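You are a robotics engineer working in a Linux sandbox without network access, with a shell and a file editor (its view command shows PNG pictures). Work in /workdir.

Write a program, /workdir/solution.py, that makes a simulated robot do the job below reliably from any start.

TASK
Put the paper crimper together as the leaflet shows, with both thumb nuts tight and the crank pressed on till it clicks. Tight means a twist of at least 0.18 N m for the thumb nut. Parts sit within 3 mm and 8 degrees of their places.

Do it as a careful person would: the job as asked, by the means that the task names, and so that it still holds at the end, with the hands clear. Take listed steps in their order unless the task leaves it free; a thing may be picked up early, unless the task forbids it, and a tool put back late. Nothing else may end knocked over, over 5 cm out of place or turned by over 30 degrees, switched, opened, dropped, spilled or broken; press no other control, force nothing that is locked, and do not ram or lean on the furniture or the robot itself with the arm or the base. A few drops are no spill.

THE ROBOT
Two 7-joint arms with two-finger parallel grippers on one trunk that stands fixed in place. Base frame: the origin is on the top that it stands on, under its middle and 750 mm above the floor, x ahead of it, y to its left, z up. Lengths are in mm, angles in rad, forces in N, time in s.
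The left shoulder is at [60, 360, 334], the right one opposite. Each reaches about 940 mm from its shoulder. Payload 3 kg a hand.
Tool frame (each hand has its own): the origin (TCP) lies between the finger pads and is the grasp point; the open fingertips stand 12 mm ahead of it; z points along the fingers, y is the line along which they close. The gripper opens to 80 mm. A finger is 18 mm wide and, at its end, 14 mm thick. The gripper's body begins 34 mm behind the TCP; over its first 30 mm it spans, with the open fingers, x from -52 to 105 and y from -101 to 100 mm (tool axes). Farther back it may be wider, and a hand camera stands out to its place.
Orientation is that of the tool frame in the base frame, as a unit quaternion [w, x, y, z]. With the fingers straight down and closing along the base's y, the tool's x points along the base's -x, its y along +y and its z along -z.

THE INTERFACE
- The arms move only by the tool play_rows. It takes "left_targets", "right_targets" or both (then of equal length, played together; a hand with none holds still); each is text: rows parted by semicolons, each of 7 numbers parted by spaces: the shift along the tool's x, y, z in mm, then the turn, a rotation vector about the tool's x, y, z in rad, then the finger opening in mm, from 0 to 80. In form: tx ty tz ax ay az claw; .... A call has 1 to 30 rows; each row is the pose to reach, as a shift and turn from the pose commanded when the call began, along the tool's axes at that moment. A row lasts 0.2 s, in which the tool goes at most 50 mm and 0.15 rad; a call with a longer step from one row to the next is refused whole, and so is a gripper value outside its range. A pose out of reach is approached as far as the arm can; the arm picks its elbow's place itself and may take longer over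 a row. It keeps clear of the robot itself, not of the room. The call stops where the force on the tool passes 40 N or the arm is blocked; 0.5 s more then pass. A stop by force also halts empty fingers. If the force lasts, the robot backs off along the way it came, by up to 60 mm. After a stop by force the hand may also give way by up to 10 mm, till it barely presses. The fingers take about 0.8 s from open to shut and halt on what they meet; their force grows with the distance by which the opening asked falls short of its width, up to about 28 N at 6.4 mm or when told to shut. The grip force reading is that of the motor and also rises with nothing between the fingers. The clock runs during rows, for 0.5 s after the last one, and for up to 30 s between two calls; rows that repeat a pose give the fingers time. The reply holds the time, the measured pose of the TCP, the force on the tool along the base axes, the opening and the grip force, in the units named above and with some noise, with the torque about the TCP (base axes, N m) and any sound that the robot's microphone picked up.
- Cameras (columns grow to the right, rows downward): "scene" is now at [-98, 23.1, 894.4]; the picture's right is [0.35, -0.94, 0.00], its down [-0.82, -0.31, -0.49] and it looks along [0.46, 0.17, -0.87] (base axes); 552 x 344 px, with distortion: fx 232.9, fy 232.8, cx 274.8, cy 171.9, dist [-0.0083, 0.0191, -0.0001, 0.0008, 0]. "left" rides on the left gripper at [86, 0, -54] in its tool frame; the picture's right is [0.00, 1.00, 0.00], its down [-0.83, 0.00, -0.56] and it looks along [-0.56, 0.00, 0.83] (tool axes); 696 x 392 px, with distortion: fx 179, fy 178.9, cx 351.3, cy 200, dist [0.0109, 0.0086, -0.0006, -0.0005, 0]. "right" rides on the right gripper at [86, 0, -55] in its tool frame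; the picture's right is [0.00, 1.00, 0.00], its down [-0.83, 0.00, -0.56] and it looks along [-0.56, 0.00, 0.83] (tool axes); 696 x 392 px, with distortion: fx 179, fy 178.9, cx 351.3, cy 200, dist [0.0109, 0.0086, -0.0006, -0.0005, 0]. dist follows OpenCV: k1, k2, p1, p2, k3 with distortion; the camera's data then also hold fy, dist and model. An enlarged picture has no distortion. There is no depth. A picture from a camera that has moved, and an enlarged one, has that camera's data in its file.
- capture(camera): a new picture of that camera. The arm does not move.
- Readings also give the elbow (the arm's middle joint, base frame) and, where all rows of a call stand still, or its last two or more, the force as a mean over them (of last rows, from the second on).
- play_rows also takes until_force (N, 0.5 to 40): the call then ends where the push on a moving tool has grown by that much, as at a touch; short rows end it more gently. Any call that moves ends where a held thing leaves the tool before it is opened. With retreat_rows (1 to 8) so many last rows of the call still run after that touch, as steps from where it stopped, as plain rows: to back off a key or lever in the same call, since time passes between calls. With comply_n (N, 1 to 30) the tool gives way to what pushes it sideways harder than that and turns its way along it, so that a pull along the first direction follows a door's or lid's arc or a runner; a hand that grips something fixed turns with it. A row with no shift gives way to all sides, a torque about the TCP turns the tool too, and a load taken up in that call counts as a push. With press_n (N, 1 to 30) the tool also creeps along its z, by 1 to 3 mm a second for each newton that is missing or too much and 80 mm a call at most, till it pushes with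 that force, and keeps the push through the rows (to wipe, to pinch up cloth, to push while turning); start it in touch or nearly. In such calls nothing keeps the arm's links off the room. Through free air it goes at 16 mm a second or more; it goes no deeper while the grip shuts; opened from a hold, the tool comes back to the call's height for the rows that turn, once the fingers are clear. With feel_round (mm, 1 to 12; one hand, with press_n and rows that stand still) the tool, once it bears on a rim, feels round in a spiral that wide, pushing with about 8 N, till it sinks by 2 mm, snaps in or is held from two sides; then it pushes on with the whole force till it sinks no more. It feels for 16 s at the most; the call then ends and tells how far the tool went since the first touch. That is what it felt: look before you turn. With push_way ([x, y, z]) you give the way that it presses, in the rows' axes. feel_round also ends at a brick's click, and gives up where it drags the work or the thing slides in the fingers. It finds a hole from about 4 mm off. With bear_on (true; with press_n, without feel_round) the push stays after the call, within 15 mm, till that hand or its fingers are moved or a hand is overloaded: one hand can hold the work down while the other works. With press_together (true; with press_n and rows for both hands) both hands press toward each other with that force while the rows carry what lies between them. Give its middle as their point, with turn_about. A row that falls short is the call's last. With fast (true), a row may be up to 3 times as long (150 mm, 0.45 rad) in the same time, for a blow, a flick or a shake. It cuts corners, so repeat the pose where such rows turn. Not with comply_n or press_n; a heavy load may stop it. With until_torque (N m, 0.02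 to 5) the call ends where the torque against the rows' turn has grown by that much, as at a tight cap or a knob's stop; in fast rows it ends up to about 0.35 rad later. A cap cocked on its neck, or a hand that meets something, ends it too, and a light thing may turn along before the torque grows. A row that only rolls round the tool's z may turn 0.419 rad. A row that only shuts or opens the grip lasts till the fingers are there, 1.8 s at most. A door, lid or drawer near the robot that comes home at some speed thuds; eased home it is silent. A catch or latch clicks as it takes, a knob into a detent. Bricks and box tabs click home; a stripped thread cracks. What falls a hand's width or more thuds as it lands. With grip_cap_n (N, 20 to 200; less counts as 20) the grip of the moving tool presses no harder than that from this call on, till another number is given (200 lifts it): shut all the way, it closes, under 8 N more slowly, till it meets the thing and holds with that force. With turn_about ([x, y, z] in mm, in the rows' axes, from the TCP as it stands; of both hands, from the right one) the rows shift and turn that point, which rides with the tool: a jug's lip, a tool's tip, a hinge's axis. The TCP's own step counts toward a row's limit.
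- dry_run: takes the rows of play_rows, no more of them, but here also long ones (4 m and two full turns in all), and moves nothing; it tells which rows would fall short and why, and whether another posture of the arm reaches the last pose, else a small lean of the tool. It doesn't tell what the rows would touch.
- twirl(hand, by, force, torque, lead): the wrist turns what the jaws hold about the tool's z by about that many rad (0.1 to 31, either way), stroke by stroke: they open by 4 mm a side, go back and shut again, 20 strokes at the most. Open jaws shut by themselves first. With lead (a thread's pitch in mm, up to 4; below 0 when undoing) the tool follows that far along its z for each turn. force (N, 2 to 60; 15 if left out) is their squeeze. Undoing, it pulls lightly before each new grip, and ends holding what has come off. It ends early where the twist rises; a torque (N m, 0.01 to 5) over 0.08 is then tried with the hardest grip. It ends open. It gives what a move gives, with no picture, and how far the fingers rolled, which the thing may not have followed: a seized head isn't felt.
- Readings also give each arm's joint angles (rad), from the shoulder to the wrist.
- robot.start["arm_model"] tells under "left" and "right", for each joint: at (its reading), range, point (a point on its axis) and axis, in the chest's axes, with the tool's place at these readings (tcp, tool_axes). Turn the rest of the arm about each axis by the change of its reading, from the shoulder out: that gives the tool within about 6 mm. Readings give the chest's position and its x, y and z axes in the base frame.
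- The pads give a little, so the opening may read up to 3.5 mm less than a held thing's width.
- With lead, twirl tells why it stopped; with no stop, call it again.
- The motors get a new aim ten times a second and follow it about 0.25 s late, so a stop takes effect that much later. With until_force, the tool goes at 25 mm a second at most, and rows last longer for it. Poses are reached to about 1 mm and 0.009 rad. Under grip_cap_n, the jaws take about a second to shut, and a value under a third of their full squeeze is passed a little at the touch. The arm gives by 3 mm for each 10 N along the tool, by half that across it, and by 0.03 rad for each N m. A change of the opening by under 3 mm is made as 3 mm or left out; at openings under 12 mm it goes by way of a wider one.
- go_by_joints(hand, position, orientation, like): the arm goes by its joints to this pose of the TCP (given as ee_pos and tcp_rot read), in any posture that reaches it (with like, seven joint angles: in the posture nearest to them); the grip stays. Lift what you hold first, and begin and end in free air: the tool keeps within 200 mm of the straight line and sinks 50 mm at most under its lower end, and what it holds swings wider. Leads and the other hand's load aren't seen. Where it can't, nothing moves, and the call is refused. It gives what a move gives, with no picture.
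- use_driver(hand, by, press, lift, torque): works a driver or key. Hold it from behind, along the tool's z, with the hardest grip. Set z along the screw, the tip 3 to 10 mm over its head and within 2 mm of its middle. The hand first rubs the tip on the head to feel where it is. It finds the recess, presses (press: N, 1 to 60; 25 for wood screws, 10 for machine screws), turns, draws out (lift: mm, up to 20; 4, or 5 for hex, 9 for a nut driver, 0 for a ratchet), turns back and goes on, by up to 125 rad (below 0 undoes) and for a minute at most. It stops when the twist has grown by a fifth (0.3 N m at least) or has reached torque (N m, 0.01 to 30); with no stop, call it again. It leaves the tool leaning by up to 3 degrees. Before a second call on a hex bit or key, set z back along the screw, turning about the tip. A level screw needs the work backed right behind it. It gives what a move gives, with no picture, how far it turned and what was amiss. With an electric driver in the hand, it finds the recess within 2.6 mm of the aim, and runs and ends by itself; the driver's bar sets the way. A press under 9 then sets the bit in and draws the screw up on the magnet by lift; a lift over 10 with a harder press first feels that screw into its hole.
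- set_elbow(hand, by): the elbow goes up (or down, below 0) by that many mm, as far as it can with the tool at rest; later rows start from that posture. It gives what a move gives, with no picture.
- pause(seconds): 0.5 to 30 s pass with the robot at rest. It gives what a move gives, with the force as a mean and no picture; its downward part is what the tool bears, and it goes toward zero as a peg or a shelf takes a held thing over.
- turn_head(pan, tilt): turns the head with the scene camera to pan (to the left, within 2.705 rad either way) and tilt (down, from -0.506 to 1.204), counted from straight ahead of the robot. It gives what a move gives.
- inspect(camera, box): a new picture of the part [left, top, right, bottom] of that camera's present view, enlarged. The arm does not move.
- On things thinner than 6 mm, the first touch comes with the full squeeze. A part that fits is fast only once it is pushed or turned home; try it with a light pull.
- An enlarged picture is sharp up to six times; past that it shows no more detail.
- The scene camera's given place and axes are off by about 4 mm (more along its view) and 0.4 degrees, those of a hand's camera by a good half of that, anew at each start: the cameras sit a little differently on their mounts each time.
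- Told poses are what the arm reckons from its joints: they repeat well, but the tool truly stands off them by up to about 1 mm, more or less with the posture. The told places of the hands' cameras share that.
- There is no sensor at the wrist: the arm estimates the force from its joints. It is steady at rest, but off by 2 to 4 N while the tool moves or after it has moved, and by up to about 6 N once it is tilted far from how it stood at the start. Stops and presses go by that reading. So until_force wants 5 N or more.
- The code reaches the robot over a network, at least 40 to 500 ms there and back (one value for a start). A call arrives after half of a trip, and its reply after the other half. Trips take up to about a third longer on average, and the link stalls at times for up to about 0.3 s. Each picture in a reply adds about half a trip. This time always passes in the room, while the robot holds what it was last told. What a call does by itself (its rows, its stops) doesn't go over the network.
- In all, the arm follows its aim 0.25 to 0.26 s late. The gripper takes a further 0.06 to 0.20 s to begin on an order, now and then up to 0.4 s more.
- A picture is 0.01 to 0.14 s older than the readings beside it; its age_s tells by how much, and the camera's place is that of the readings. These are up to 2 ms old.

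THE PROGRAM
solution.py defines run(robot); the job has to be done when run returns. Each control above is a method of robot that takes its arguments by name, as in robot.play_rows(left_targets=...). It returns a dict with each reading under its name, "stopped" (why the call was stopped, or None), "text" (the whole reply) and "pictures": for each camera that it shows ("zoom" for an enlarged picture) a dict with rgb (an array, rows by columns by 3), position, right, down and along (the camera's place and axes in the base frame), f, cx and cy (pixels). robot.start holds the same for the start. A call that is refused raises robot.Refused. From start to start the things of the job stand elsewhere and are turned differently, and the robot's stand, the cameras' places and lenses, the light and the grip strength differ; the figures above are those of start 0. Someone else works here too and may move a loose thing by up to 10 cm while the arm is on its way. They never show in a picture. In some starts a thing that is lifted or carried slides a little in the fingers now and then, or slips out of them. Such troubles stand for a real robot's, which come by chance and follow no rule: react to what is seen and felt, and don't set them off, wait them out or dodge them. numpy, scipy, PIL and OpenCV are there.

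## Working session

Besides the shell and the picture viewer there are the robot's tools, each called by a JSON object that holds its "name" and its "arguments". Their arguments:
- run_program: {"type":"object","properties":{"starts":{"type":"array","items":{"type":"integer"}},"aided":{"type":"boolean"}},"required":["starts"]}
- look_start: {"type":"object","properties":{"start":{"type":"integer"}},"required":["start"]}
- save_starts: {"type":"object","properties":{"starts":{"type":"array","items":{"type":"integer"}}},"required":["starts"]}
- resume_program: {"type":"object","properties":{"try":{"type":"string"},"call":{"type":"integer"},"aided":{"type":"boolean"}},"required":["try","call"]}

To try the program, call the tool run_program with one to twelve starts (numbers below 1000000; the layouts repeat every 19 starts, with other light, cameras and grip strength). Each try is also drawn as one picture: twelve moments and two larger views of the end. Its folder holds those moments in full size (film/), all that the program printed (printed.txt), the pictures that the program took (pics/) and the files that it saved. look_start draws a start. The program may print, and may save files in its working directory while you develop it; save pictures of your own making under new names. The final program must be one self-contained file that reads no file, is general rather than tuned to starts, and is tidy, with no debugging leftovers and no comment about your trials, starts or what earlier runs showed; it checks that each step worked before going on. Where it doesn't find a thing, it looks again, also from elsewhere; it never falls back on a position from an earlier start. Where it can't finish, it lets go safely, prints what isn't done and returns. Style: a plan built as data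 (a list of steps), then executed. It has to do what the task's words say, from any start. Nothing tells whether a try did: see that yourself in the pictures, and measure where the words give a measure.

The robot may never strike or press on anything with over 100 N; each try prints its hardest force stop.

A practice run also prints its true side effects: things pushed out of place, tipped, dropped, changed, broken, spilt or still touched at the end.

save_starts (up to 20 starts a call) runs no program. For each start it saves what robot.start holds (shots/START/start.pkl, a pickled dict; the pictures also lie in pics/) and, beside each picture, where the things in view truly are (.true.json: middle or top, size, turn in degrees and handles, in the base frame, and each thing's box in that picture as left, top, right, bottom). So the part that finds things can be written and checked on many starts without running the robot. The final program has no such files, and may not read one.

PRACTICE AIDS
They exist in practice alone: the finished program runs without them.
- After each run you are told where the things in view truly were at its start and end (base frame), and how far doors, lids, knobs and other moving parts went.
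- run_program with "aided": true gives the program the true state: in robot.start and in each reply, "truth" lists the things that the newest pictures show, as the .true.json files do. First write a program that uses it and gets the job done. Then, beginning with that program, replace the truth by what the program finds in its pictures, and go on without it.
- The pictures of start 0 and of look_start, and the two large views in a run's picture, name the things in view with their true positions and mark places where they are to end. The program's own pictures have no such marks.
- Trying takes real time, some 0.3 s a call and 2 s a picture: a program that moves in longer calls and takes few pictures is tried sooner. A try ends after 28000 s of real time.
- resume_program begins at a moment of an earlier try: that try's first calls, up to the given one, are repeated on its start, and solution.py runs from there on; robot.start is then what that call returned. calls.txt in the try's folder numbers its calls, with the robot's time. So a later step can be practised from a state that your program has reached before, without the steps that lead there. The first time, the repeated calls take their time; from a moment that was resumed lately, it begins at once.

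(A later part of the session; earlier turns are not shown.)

```bash
cd /workdir && ls && wc -l src/*.py dev/* 2>/dev/null | tail -50 && cat src/10_geometry.py src/20_shapes.py
```

```text
__pycache__
dev
pics
runs
shots
solution.py
src
start0
       1 dev/all8.sh
       9 dev/build.sh
       3 dev/calls.sh
      11 dev/env.py
      61 dev/exp1.py
      24 dev/exp2.py
      96 dev/exp3.py
      14 dev/exp4.py
      22 dev/exp5.py
      22 dev/exp6.py
      29 dev/exp7.py
     102 dev/exp_lib.py
       3 dev/eyes.pkl
      32 dev/fake.py
    4689 dev/found.pkl
      42 dev/kin.py
       5 dev/lay.py
      48 dev/lib0.py
      93 dev/lib1.py
    3724 dev/m1.png
    7131 dev/m2.png
      57 dev/measure.py
      56 dev/measure2.py
      18 dev/measure3.py
      16 dev/measure4.py
      27 dev/measure5.py
      15 dev/mkdata.py
      12 dev/mont.py
      13 dev/mosaic.py
    1597 dev/out.jpg
      13 dev/replay.py
      11 dev/show.py
    6346 dev/survey.pkl
      26 dev/t1.py
       9 dev/t10.py
       7 dev/t11.py
      12 dev/t12.py
      18 dev/t13.py
      12 dev/t2.py
      21 dev/t3.py
      24 dev/t4.py
      28 dev/t5.py
      26 dev/t6.py
       9 dev/t7.py
      35 dev/t8.py
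      20 dev/t9.py
       3 dev/tr.sh
     133 dev/trace.py
      79 dev/vis0.py
   46441 total
"""Puts the paper crimper together with a two-armed robot.

The scene camera finds the parts by colour and outline; the hands' cameras then measure them
and the base from close by. Every grasp is chosen by reach and clearance, every insertion is
guarded by force, and every step is checked. PLAN, at the end, lists the steps.
"""
from collections import namedtuple
from functools import lru_cache
from itertools import product

import cv2
import numpy as np
from numpy.linalg import inv, norm
from scipy.spatial.distance import cdist
from scipy.spatial.transform import Rotation

UP = np.array([0.0, 0.0, 1.0])


# ---------------------------------------------------------------- poses (4 x 4, mm)

def pose(position=(0, 0, 0), rotation=np.eye(3)):
    T = np.eye(4)
    T[:3, :3], T[:3, 3] = rotation, position
    return T


def shift(x=0.0, y=0.0, z=0.0):
    return pose((x, y, z))


def turn(axis, degrees):
    return pose(rotation=Rotation.from_euler(axis, degrees, degrees=True).as_matrix())


def twist(v):
    return pose(v[:3], Rotation.from_rotvec(v[3:]).as_matrix())


def untwist(T):
    return np.r_[T[:3, 3], Rotation.from_matrix(T[:3, :3]).as_rotvec()]


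def carry(T, points):
    return np.asarray(points, float) @ T[:3, :3].T + T[:3, 3]


def heading(T):
    """Direction of the x axis seen from above, in degrees."""
    return np.degrees(np.arctan2(T[1, 0], T[0, 0]))


def lean(T):
    """Angle of the z axis from the vertical, in degrees."""
    return np.degrees(np.arccos(np.clip(T[2, 2], -1, 1)))


def wrap(angle, period=360.0):
    return (angle + period / 2) % period - period / 2


def downward(position, yaw, pitch=0.0):
    """Tool pose with the fingers down; a positive pitch raises the hand's camera."""
    return pose(position) @ turn('z', yaw) @ turn('y', 180 + pitch)


# ---------------------------------------------------------------- shapes of the things

def ring(x, y, z, radius, count=32):
    """Outline samples: rows of a point and the tangent there."""
    a = np.arange(count) * 2 * np.pi / count
    c, s, o = np.cos(a), np.sin(a), np.zeros(count)
    return np.c_[x + radius * c, y + radius * s, z + o, -s, c, o]


def line(a, b, count, spare=0.08):
    a, b = np.array(a, float), np.array(b, float)
    along = np.linspace(spare, 1 - spare, count)[:, None]
    return np.c_[a + along * (b - a), np.tile((b - a) / norm(b - a), (count, 1))]


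def polygon(corners, z, count, spare=0.08):
    return np.vstack([line([*a, z], [*b, z], count, spare)
                      for a, b in zip(corners, np.roll(corners, -1, 0))])


def rectangle(x0, x1, y0, y1, z, count):
    return polygon(np.array([[x0, y0], [x1, y0], [x1, y1], [x0, y1]]), z, count)


def span(a, b, pitch):
    return np.linspace(a, b, int(np.ceil(abs(b - a) / pitch)) + 1)


def hulls(rods=(), boxes=()):
    """Points that span each of the convex pieces."""
    pieces = [np.vstack([ring(x, y, z, radius, 16)[:, :3] for z in ends])
              for x, y, radius, *ends in rods]
    return pieces + [np.array(list(product(box[:2], box[2:4], box[4:]))) for box in boxes]


class Shape:
    """A rigid thing: its visible edges, and its bulk as upright rods and boxes.

    A rod is (x, y, radius, foot, top), a box (x0, x1, y0, y1, z0, z1).
    The sides of the rods in `smooth` show as straight edges.
    """

    def __init__(self, edges, rods=(), boxes=(), smooth=()):
        self.edges = np.vstack(edges)
        self.rods, self.boxes, self.smooth = list(rods), list(boxes), list(smooth)
        self.hulls = hulls(self.rods, self.boxes)
        skin = [self.edges[:, :3]]
        for x, y, radius, foot, top in self.rods:
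            skin += [ring(x, y, z, radius, int(radius * 1.5) + 4)[:, :3] for z in span(foot, top, 7)]
        for x0, x1, y0, y1, z0, z1 in self.boxes:
            count = int(max(x1 - x0, y1 - y0) / 6) + 2
            skin += [rectangle(x0, x1, y0, y1, z, count)[:, :3] for z in (z0, z1)]
            skin.append([(x, y, z1) for x in span(x0, x1, 13) for y in span(y0, y1, 13)])
        self.skin = np.vstack(skin)
        self.middle = (self.skin.min(0) + self.skin.max(0)) / 2
        self.radius = norm(self.skin - self.middle, axis=1).max()

    def outline(self, eye):
        rows = [self.edges]
        for x, y, radius, foot, top in self.smooth:
            bearing = np.arctan2(eye[1] - y, eye[0] - x)
            half = np.arccos(min(radius / np.hypot(eye[0] - x, eye[1] - y), 1))
            for a in (bearing - half, bearing + half):
                at = x + radius * np.cos(a), y + radius * np.sin(a)
                rows.append(line([*at, foot], [*at, top], min(int((top - foot) / 2) + 2, 14)))
        return np.vstack(rows)

    def hides(self, eye, points, grow):
        """Which points lie behind the bulk, grown by so many mm, seen from the eye."""
        ray = points - eye
        ray[np.abs(ray) < 1e-9] = 1e-9
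        hidden = np.zeros(len(points), bool)
        for x, y, radius, foot, top in self.rods:
            off = eye[:2] - (x, y)
            a, b = (ray[:, :2] ** 2).sum(1), ray[:, :2] @ off
            root = np.sqrt(np.maximum(b * b - a * (off @ off - (radius + grow) ** 2), 0))
            ends = (np.array([[foot - grow], [top + grow]]) - eye[2]) / ray[:, 2]
            enter = np.maximum((-b - root) / a, ends.min(0))
            leave = np.minimum((-b + root) / a, ends.max(0))
            hidden |= (enter < leave) & (enter < 1) & (leave > 0)
        for box in self.boxes:
            low = (np.array(box[0::2]) - grow - eye) / ray
            high = (np.array(box[1::2]) + grow - eye) / ray
            enter, leave = np.minimum(low, high).max(1), np.maximum(low, high).min(1)
            hidden |= (enter < leave) & (enter < 1) & (leave > 0)
        return hidden


TEETH = 14
TOOTH = 360 / TEETH
PLATE_TOP, PIN_TOP, POST_TOP = 15.5, 35.0, 75.0
PIN_X, POST_X = 21.3, 65.0


def base_shape(straight_edges=True):
    """The x axis points from the white pin to the pink one."""
    edges, rods = [], []
    for side in (-1, 1):
        edges += [ring(side * PIN_X, 0, PLATE_TOP + 0.05, 16.75, 40),
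                  ring(side * PIN_X, 0, PLATE_TOP + 0.6, 8, 20),
                  ring(side * PIN_X, 0, PIN_TOP, 3, 20), ring(side * POST_X, 0, POST_TOP, 3, 32)]
        rods += [(side * PIN_X, 0, 4, PLATE_TOP + 1, PIN_TOP - 1),
                 (side * POST_X, 0, 4, PLATE_TOP + 1, POST_TOP - 1)]
    if straight_edges:
        edges += [rectangle(-82.1, 82.1, -42.2, 42.2, PLATE_TOP - 0.1, 16),
                  rectangle(-82.4, 82.4, -42.4, 42.4, 0.6, 16)]
    plate = (-82.1, 82.1, -42.2, 42.2, 0.6, PLATE_TOP - 0.1)
    return Shape(edges, rods, [plate], rods if straight_edges else ())


def roller_shape(height):
    """A tooth points along x."""
    corners = np.array([(r * np.cos(a + w / r), r * np.sin(a + w / r))
                        for a in np.radians(TOOTH * np.arange(TEETH))
                        for r, w in ((17.4, -2.7), (24, -1.05), (24, 1.05), (17.4, 2.7))])
    shaft = (0, 0, 4, 37, height - 1)
    edges = [polygon(corners, 36, 2, 0.3), polygon(corners, 0, 2, 0.3), ring(0, 0, height, 2.8, 16)]
    return Shape(edges, [(0, 0, 22.5, 0.5, 35), (0, 0, 17.4, 0, 36), shaft], smooth=[shaft])


def sleeve_shape():
    body = (0, 0, 9, 0.8, 38.2)
    edges = [ring(0, 0, 0.8, 9), ring(0, 0, 38.2, 9), ring(0, 0, 0.6, 4.45, 20),
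             ring(0, 0, 38.4, 4.45, 20)]
    return Shape(edges, [body], smooth=[body])


def bridge_shape():
    edges = [rectangle(-77.8, 77.8, -13.9, 13.9, z, 14) for z in (0.1, 7.9)]
    edges += [ring(x, 0, z, 4.7, 20) for x in (-POST_X, -PIN_X, PIN_X, POST_X) for z in (0.1, 7.9)]
    return Shape(edges, boxes=[(-77.8, 77.8, -13.9, 13.9, 0.1, 7.9)])


def nut_shape():
    wheel, boss = (0, 0, 13.9, 5.3, 13.8), (0, 0, 8, 0.2, 5.3)
    edges = [ring(0, 0, 13.8, 13.9, 48), ring(0, 0, 5.3, 13.9, 48), ring(0, 0, 0.2, 8, 24),
             ring(0, 0, 13.8, 4.3, 20), ring(0, 0, 0.2, 4.3, 20)]
    return Shape(edges, [wheel, boss], smooth=[wheel])


def crank_shape():
    """The hub stands on the origin, the arm runs along x to the knob."""
    hub, knob = (0, 0, 9, 0.5, 25.3), (35.2, 0, 8, 32, 46)
    edges = [ring(0, 0, 0.3, 8.8), ring(0, 0, 14, 9), ring(0, 0, 25.7, 8.6),
             ring(35.2, 0, 47.6, 7.1)]
    for z in (18.7, 25.2):
        edges += [line([10, y, z], [41.5, y, z], 10) for y in (-5.3, 5.3)]
        edges.append(line([41.9, -5, z], [41.9, 5, z], 3))
    return Shape(edges, [hub, knob, (35.2, 0, 5, 25.5, 32), (35.2, 0, 7.1, 46, 47.6)],
                 [(0, 41.9, -5.3, 5.3, 18.7, 25.2)], [hub, knob])


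def board_shape(pegs, blocks):
    edges = [rectangle(-90, 90, -100, 100, 5.8, 24)]
    edges += [ring(x, y, top, radius, 12) for x, y, radius, _, top in pegs]
    edges += [rectangle(*block[:4], block[5], 2) for block in blocks]
    return Shape(edges, pegs, [(-90, 90, -100, 100, 0, 5.8)] + blocks, pegs)


def leaflet_shape():
    """The sheet, with y running up from the middle of its foot."""
    return Shape([rectangle(-210, 210, 0, 297, 0, 60)], boxes=[(-210, 210, 0, 297, -4, 0)])


PAD_BACK, PAD_TIP, PAD_HALF = -5.0, 13.5, 9.0


@lru_cache(maxsize=None)
def finger_shape(opening):
    """The fingers and the gripper's body in the tool frame; the edges are those of the pads."""
    edges, boxes = [], [(-22, 22, -101, 101, -100, -34)]
    for side in (-1, 1):
        inner, outer = side * (opening / 2 + 1.5), side * (opening / 2 + 9.75)
        edges += [line([x, inner, z], [x, outer, z], 8, 0.15)
                  for x, z in ((8.85, PAD_BACK), (-8.85, PAD_BACK), (8.7, PAD_BACK + 15.5))]
        edges.append(line([8.85, outer, PAD_BACK], [8.7, outer, PAD_BACK + 15.5], 12))
        for near, far, z0, z1 in ((0, 14, PAD_BACK, PAD_TIP), (8, 21, -16, PAD_BACK),
                                  (14, 28, -34, -14)):
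            ys = sorted(side * (opening / 2 + y) for y in (near, far))
            boxes.append((-8.7, 8.7, *ys, z0, z1))
    return Shape(edges, boxes=boxes)


@lru_cache(maxsize=None)
def hand_shape(opening):
    """The fingers and the body, with the plug on one side of it and the camera on the other."""
    fingers = finger_shape(opening)
    return Shape([fingers.edges], boxes=fingers.boxes + [(-52, -20, -20, 20, -100, -48),
                                                         (20, 106, -35, 35, -100, -42)])


BASE_CIRCLES = base_shape(straight_edges=False)
TIP = Shape([ring(0, 0, 0, 2.9)], [(0, 0, 4, -10, -1)], smooth=[(0, 0, 4, -10, -1)])
SHAPES = {
    'base': base_shape(),
    'idler roller': roller_shape(48.2),
    'drive roller': roller_shape(63.2),
    'sleeve': sleeve_shape(),
    'bridge': bridge_shape(),
    'thumb nut': nut_shape(),
    'crank': crank_shape(),
    'leaflet': leaflet_shape(),
    'roller board': board_shape(
        [(x, -50.5, 3.4, 6, 21) for x in (-48, 48)],
        [(x - 4, x + 4, y, y + 7, 6, 22) for x in (-40, 40) for y in (23, 60)]),
    'fittings board': board_shape(
        [(-50, -70, 3.2, 6, 22), (35, -70, 3.2, 6, 22), (-50, -3, 2.9, 6, 15),
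         (35, -3, 2.9, 6, 15), (-35, 65, 3, 6, 18)], [(-5, 3, 59, 71, 6, 24)]),
}



class Assembly:
    """The shape of the base with the parts on it. Parts that may turn only hide the others."""

    def __init__(self, parts):
        base = SHAPES['base']
        self.middle, self.radius, self.skin = base.middle, base.radius, base.skin
        self.members = [(base, np.eye(4), True)] + [
            (part.shape, part.seat, part.kind in ('sleeve', 'bridge', 'thumb nut')) for part in parts]

    def outline(self, eye):
        outlines = [(shape.outline(carry(inv(T), eye)), T) for shape, T, shows in self.members if shows]
        return np.vstack([np.c_[carry(T, rows[:, :3]), rows[:, 3:] @ T[:3, :3].T]
                          for rows, T in outlines])

    def hides(self, eye, points, grow):
        return np.any([shape.hides(carry(inv(T), eye), carry(inv(T), points), grow)
                       for shape, T, _ in self.members], 0)
```

```bash
cd /workdir && cat src/30_vision.py src/40_survey.py
```

```text
# ---------------------------------------------------------------- fitting shapes to pictures

def camera_pose(picture):
    """The camera's x runs to the right, its y down and its z along the view."""
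    axes = np.c_[picture['right'], picture['down'], picture['along']]
    return pose(picture['position'], Rotation.from_matrix(axes).as_matrix())


class View:
    """An undistorted picture, the pose of its camera, and what screens things from it."""

    def __init__(self, picture, offset=(0, 0, 0), mount_error=np.eye(4)):
        self.told = pose(offset) @ camera_pose(picture)
        self.pose = self.told @ mount_error
        self.f, self.centre = picture['f'], np.array([picture['cx'], picture['cy']])
        self.rgb = picture['rgb']
        self.size = np.array(self.rgb.shape[1::-1])
        lab = cv2.cvtColor(self.rgb.astype(np.float32) / 255, cv2.COLOR_RGB2Lab)
        self.lab = cv2.GaussianBlur(lab, (0, 0), 0.9) * np.float32([1, 1.3, 1.3])
        self.screens = []

    def project(self, points):
        d = (points - self.pose[:3, 3]) @ self.pose[:3, :3]
        return self.f * d[..., :2] / np.maximum(d[..., 2:], 1) + self.centre

    def holds(self, pixels):
        return ((pixels > 3) & (pixels < self.size - 4)).all(-1)

    def seen(self, shape, T, around=()):
        """The outline points of a shape that show in the picture, their pixels and normals."""
        eye = self.pose[:3, 3]
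        own = carry(inv(T), eye)
        rows = shape.outline(own)
        rows = rows[~shape.hides(own, rows[:, :3], -0.15)]
        points = carry(T, rows[:, :3])
        pixels = self.project(points)
        shown = self.holds(pixels)
        for other, place in [*around, *self.screens]:
            back = inv(place)
            shown &= ~other.hides(carry(back, eye), carry(back, points), 0.6)
        along = self.project(points + 0.05 * rows[:, 3:] @ T[:3, :3].T) - pixels
        normals = along[:, ::-1] * [-1, 1] / np.maximum(norm(along, axis=1), 1e-9)[:, None]
        return points[shown], pixels[shown], normals[shown]

    def nearest_edges(self, pixels, normals, reach):
        """Signed distance in pixels along each normal to the likeliest edge, and its contrast."""
        steps = np.arange(-np.ceil(reach) - 2, np.ceil(reach) + 3)
        rungs = pixels[:, None] + steps[:, None] * normals[:, None]
        aside = normals[:, None, ::-1] * [1, -1]
        profile = sum(sample(self.lab, rungs + k * aside) for k in (-1.2, 0, 1.2)) / 3
        slope = norm(profile[:, 2:] - profile[:, :-2], axis=2) / 2
        before, at, after = slope[:, :-2], slope[:, 1:-1], slope[:, 2:]
        merit = (at >= before) * (at >= after) * np.sqrt(at) * np.exp(-(steps[2:-2] / reach) ** 2)
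        best = np.arange(len(pixels)), merit.argmax(1)
        a, b, c = before[best], at[best], after[best]
        found = merit[best] > 0
        fine = found * 0.5 * (a - c) / np.minimum(a - 2 * b + c, -1e-6)
        return steps[2:-2][best[1]] + fine, b * found

    def misfit(self, shape, T, around, reach):
        """For each outline point: its place, its pull in mm, the pull's direction and weight."""
        points, pixels, normals = self.seen(shape, T, around)
        if not len(points):
            return points, np.zeros(0), points, np.zeros(0)
        scale = self.f / ((points - self.pose[:3, 3]) @ self.pose[:3, 2])
        reach = max(reach, 1.5 / scale.mean())
        off, contrast = self.nearest_edges(pixels, normals, min(reach * scale.mean(), 60))
        ways = np.c_[normals, -(normals * (pixels - self.centre)).sum(1) / self.f]
        pull = off / scale
        weight = np.clip((contrast - 0.6) / 1.6, 0, 1) / (1 + (2.5 * pull / reach) ** 2)
        return points, pull, ways @ self.pose[:3, :3].T, weight


def sample(image, pixels):
    pixels = pixels.astype(np.float32)
    return cv2.remap(image, pixels[..., 0], pixels[..., 1], cv2.INTER_LINEAR,
                     borderMode=cv2.BORDER_REPLICATE)


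def lever(points, ways, frame):
    """How far each point moves along its way for a small twist of the frame."""
    R = frame[:3, :3]
    return np.c_[ways @ R, np.cross(points - frame[:3, 3], ways) @ R]


def fit(views, shape, T, slack, around=(), reach=3.0, axes=np.eye(3)):
    """Pulls the shape's outline onto the edges in the views.

    `slack` tells how far T may be off: along the axes in mm, then about them in degrees.
    """
    stiffness = (0.6 / (np.array(slack) * [1, 1, 1, *np.radians([1, 1, 1])])) ** 2
    frame = pose(carry(T, shape.middle), axes)
    start, moved = inv(frame) @ T, np.zeros(6)
    for reach in np.geomspace(reach, 0.5, 8):
        A, b = np.diag(stiffness), -stiffness * moved
        for view in views:
            points, pull, ways, weight = view.misfit(shape, T, around, reach)
            J = lever(points, ways, frame @ pose(moved[:3]))
            A, b = A + J.T @ (J * weight[:, None]), b + J.T @ (weight * pull)
        step = np.linalg.solve(A, b)
        moved = untwist(pose(moved[:3] + step[:3], (twist(step) @ twist(moved))[:3, :3]))
        T = frame @ twist(moved) @ start
    return T


def support(views, shape, T, around=()):
    """The share of the shape's outline that lies on edges in the views."""
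    weights = [view.misfit(shape, T, around, 0.9)[3] for view in views]
    return sum(w.sum() for w in weights) / max(sum(len(w) for w in weights), 25)


def fit_mount(base_views, base, pad_view, pads):
    """How a hand's camera truly sits, from views of the base and of the hand's own pads.

    At first the base is taken to lie on the table; the pads, once in reach, tell its height.
    """
    error, base = np.eye(4), shift(z=-base[2, 3] - 0.7) @ base
    for reach in np.geomspace(5, 0.5, 16):
        coarse = reach > 1.8
        stiffness = np.r_[1e-3, 1e-3, 1e4 if coarse else 0.3, 2e3, 2e3, 1e-3, [0.1] * 3, [2e4] * 3]
        A, b = np.diag(stiffness), np.zeros(12)
        b[6:] = -stiffness[6:] * untwist(error)
        subjects = [(view, SHAPES['base'] if coarse else BASE_CIRCLES, base, 1) for view in base_views]
        for view, shape, T, loose in subjects + [(pad_view, *pads, 0)] * (not coarse):
            view.pose = view.told @ error
            points, pull, ways, weight = view.misfit(shape, T, (), reach)
            J = np.c_[loose * lever(points, ways, base), -lever(points, ways, view.pose)]
            A, b = A + J.T @ (J * weight[:, None]), b + J.T @ (weight * pull)
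        step = np.linalg.solve(A, b)
        base, error = base @ twist(step[:6]), error @ twist(step[6:])
    return error, base


# ---------------------------------------------------------------- finding things on the table

class Thing:
    """`rivals` are other ways in which it may lie, as changes to its pose.

    A part on the base has its pose there in `seat`, and is `placed` once seen to be right.
    """

    def __init__(self, kind, place, shape=None):
        self.kind, self.shape, self.pose = kind, shape or SHAPES[kind], place
        self.rivals, self.seat, self.placed = [], None, False

    def __iter__(self):
        return iter((self.shape, self.pose))

    @property
    def middle(self):
        return carry(self.pose, self.shape.middle)

    @property
    def skin(self):
        return carry(self.pose, self.shape.skin)

    def neighbours(self, things, gap=50):
        return [other for other in things if other is not self and other.kind != 'leaflet'
                and norm(other.middle - self.middle) < other.shape.radius + self.shape.radius + gap]


def attitudes(tilt, azimuths=(0,), spins=(0,)):
    return [turn('z', a) @ turn('y', tilt) @ turn('z', s) for a in azimuths for s in spins]


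def roller_looks(tint, coloured_from):
    standing = attitudes(0, np.arange(3) * TOOTH / 3) + attitudes(12, range(0, 360, 60), (0, 13))
    return [(tint, hulls([(0, 0, 22, coloured_from, 36)]), standing),
            (tint, hulls([(0, 0, 21, 0, 36)]), attitudes(90, range(0, 360, 20)))]


BOARD_LOOKS = [('wood', hulls(boxes=[(-90, 90, -100, 100, 0, 6)]), attitudes(0, range(0, 360, 4)))]

# Colours as log(red / green) and log(blue / green), counted from the table top's.
TINTS = {'table': (0, 0), 'wood': (0.22, -0.18), 'teal': (-0.37, 0.2), 'white': (-0.05, 0.13),
         'pink': (0.42, 0.22), 'brass': (0.19, -0.7)}

# For each kind, in the order of the search: its colour, the coloured pieces, the ways it may rest.
LOOKS = {
    'base': [('teal', SHAPES['base'].hulls[-1:], attitudes(0, range(0, 180, 6)))],
    'leaflet': [('print', hulls(boxes=[(-210, 210, 0, 50, 0, 0)]),
                 [turn('z', a) @ turn('x', 63) for a in range(-120, -59, 3)])],
    'fittings board': BOARD_LOOKS,
    'roller board': BOARD_LOOKS,
    'bridge': [('teal', SHAPES['bridge'].hulls, attitudes(0, range(0, 180, 6)))],
    'drive roller': roller_looks('pink', 0),
    'idler roller': roller_looks('white', 33),
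    'crank': [('pink', SHAPES['crank'].hulls[::4],
               attitudes(90, range(0, 360, 10), (-90, 90)) + attitudes(0, range(0, 360, 20)))],
    'thumb nut': [('brass', SHAPES['thumb nut'].hulls,
                   attitudes(0) + attitudes(35, range(0, 360, 45)) + attitudes(180)
                   + attitudes(90, range(0, 360, 45)))],
    'sleeve': [('white', hulls([(0, 0, 9, 38, 39)]), attitudes(0)),
               ('white', hulls([(0, 0, 7.5, 0, 39)]), attitudes(90, range(0, 180, 12)))],
}


INVENTORY = [*LOOKS, 'thumb nut', 'sleeve']

# Flat things that others may lie on: half their length and width, and their height.
SLABS = {'base': (82.5, 42.5, PLATE_TOP), 'roller board': (90, 100, 6), 'fittings board': (90, 100, 6)}
CRADLE_TOP = 18
WORK_AREA = (60, 540, -440, 500)
MAST_SHADOW = 110


def floor_height(things, points, grow=0.0):
    """The height of the table top, or of a slab on it, under the points."""
    height = np.zeros(np.shape(points)[:-1])
    for thing in things:
        if thing.kind in SLABS:
            *halves, top = SLABS[thing.kind]
            over = np.abs(carry(inv(thing.pose), points)[..., :2]) < np.add(halves, grow)
            height = np.maximum(height, top * over.all(-1))
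    return height


class Survey:
    """Pictures taken from one place, laid flat on the table at 1 mm a pixel and sorted by colour."""

    def __init__(self, views):
        self.views, self.eye = views, views[0].pose[:3, 3]
        x0, x1, y0, y1 = WORK_AREA
        self.corner = np.array([x0, y0])
        ground = np.dstack(np.meshgrid(np.arange(x0, x1), np.arange(y0, y1), [0.0]))
        rgb, central = np.zeros(ground.shape, np.float32), np.full(ground.shape[:2], 0.495)
        for view in views:
            pixels = view.project(ground)
            outward = np.abs(pixels / view.size - 0.5).max(-1)
            better = outward < central
            rgb[better], central[better] = sample(view.rgb, pixels)[better], outward[better]
        shown = (central < 0.495) & (norm(ground, axis=2) > MAST_SHADOW)
        level = np.log(cv2.GaussianBlur(rgb, (0, 0), 0.8) + 8)
        tint = level[..., ::2] - level[..., 1:2]
        tint -= np.median(tint[shown][::7], 0)
        nearest = np.argmin([((tint - np.float32(t)) ** 2).sum(-1) for t in TINTS.values()], 0)
        self.fields = {name: np.float32(shown * (2 * (nearest == k) - 1))
                       for k, name in enumerate(TINTS)}
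        self.fields['print'] = np.max([self.fields[name] for name in ('white', 'teal', 'pink')], 0)

    def flatten(self, points):
        drop = self.eye[2] / np.maximum(self.eye[2] - points[..., 2:], 1)
        return (self.eye + (points - self.eye) * drop)[..., :2] - self.corner

    def share(self, tint, points):
        return sample(self.fields[tint], self.flatten(points)[None]).mean()

    def cover(self, thing):
        """Takes a known thing out of the search; what lies on a slab stays in it."""
        for piece in thing.shape.hulls:
            outline = cv2.convexHull(np.int32(self.flatten(carry(thing.pose, piece)).round()))
            for tint in [LOOKS[thing.kind][0][0]] if thing.kind in SLABS else self.fields:
                cv2.fillConvexPoly(self.fields[tint], outline, 0)
                cv2.polylines(self.fields[tint], [outline], True, 0, 3)

    def seeds(self, tint, size):
        """Places on the table behind the densest patches of a colour."""
        shrunk = cv2.resize(np.maximum(self.fields[tint], 0), None, fx=0.25, fy=0.25,
                            interpolation=cv2.INTER_AREA)
        near, wide = (cv2.GaussianBlur(shrunk, (0, 0), size / k) for k in (14, 6))
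        density = near - wide
        peaks = np.argwhere((density > 0.08) & (density == cv2.dilate(density, np.ones((5, 5)))))
        peaks = sorted(peaks, key=lambda peak: -density[tuple(peak)])
        return [np.r_[4 * peak[::-1] + 1.5 + self.corner, 0] for peak in peaks[:10]]

    def match(self, tint, pieces, T, size):
        """Slides a silhouette over its colour; gives the best match (1 at most) and that pose."""
        outlines = [self.flatten(carry(T, piece)) for piece in pieces]
        grain, roam = max(1, round(size / 55)), 12 + np.ptp(pieces[0], axis=0).max() / 2
        low = np.vstack(outlines).min(0) - 5 * grain
        extent = np.int32((np.vstack(outlines).max(0) - low) / grain + 6)
        inside = np.zeros(extent[::-1], np.uint8)
        for outline in outlines:
            corners = np.int32((outline - low) / grain * 16)
            cv2.fillConvexPoly(inside, cv2.convexHull(corners), 1, shift=4)
        rim = cv2.dilate(inside, np.ones((7, 7))) - inside
        steps = int(roam / grain)
        window = cv2.warpAffine(self.fields[tint], np.c_[np.eye(2) * grain, low - steps * grain],
                                tuple(extent + 2 * steps), flags=cv2.WARP_INVERSE_MAP)
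        stencil = np.float32(inside / inside.sum() - rim / rim.sum()) / 2
        _, score, _, at = cv2.minMaxLoc(cv2.matchTemplate(window, stencil, cv2.TM_CCORR))
        nearer = 1 - carry(T, pieces[0]).mean(0)[2] / self.eye[2]
        return score, shift(*(np.array(at) - steps) * grain * nearer) @ T

    def guesses(self, kind, things):
        """Lists of matches and poses, one list for each patch of the thing's colour."""
        shape = SHAPES[kind]
        for tint, pieces, rests in LOOKS[kind]:
            points = np.vstack(pieces)
            size = np.sqrt(np.prod(np.sort(np.ptp(points, axis=0))[1:]))
            for seed in self.seeds(tint, size):
                floor, matches = floor_height(things, seed), []
                if kind == 'bridge' and floor:
                    floor = CRADLE_TOP
                for R in rests:
                    T = shift(z=floor - carry(R, shape.skin)[:, 2].min()) @ R
                    middle = carry(T, points.mean(0))
                    behind = seed + (self.eye - seed) * middle[2] / self.eye[2]
                    matches.append(self.match(tint, pieces, pose(behind - middle) @ T, size))
                yield sorted(matches, key=lambda match: -match[0])

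    def find(self, kind, things, like=None):
        """The likeliest thing of a kind that is not among the known ones, or None.

        One that is `like` a thing seen before has that one's shape and points roughly its way.
        """
        best, found = 0, None
        for matches in sorted(self.guesses(kind, things), key=lambda m: -m[0][0])[:3]:
            for score, T in matches[:10]:
                if score < max(0.3, matches[0][0] - 0.12):
                    break
                if like and T[:, 0] @ like.pose[:, 0] < 0:
                    T = T @ turn('z', 180)
                thing = Thing(kind, T, like and like.shape)
                around = thing.neighbours(things)
                if kind in SLABS or kind == 'leaflet':
                    views, slack, reach = self.views, [4, 4, 0.1, 0.1, 0.1, 4], 6
                else:
                    views = [min(self.views, key=lambda view: np.abs(
                        view.project(thing.middle) / view.size - 0.5).max())]
                    slack, reach = [4, 4, 0.5, 5, 5, 6], 4
                thing.pose = fit(views, thing.shape, T, slack, around, reach)
                edges = support(views, *thing, around)
                if score + edges > 1 and score + 2 * edges > best:
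                    thing.rivals = [inv(thing.pose) @ rival for _, rival in matches[:18]]
                    best, found = score + 2 * edges, thing
        return found

    def pinker_end(self, base):
        """+1 where the base's x axis points to the pink pin, else -1."""
        shares = [self.share('pink', carry(base, ring(x, 0, PLATE_TOP, 12)[:, :3]))
                  for x in (-PIN_X, PIN_X)]
        return 1 if shares[1] > shares[0] else -1


def upright(T):
    return pose(T[:3, 3]) @ turn('z', heading(T))


def locate(views, thing, things):
    """Measures a thing's pose in close views from two sides; tells whether it is there."""
    shape, around = thing.shape, thing.neighbours(things)
    lift, tilt, rivals = (0.1, 0.03, []) if thing.kind in SLABS else (2, 6, thing.rivals)
    starts = [thing.pose] + [thing.pose @ rival for rival in rivals]
    aside = [pose(step) @ T for step in ring(0, 0, 0, 9, 8)[:, :3] for T in starts[:4]]
    fits = []
    for batch in (starts, aside):
        poses = [fit(views, shape, T, [6, 6, lift, tilt, tilt, 10], around, 5) for T in batch]
        fits += [(support(views, shape, T, around), T) for T in poses]
        share, T = max(fits, key=lambda entry: entry[0])
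        if share > 0.55:
            break
    if share < 0.42:
        return False
    if lean(T) < 2:
        T = fit(views, shape, upright(T), [2, 2, lift, 0.01, 0.01, 5], around, 1)
    elif thing.kind in ('sleeve', 'thumb nut'):
        T = T @ turn('z', np.degrees(np.arctan2(T[2, 1], T[2, 0])))
    thing.pose, thing.rivals = T, []
    return True
```

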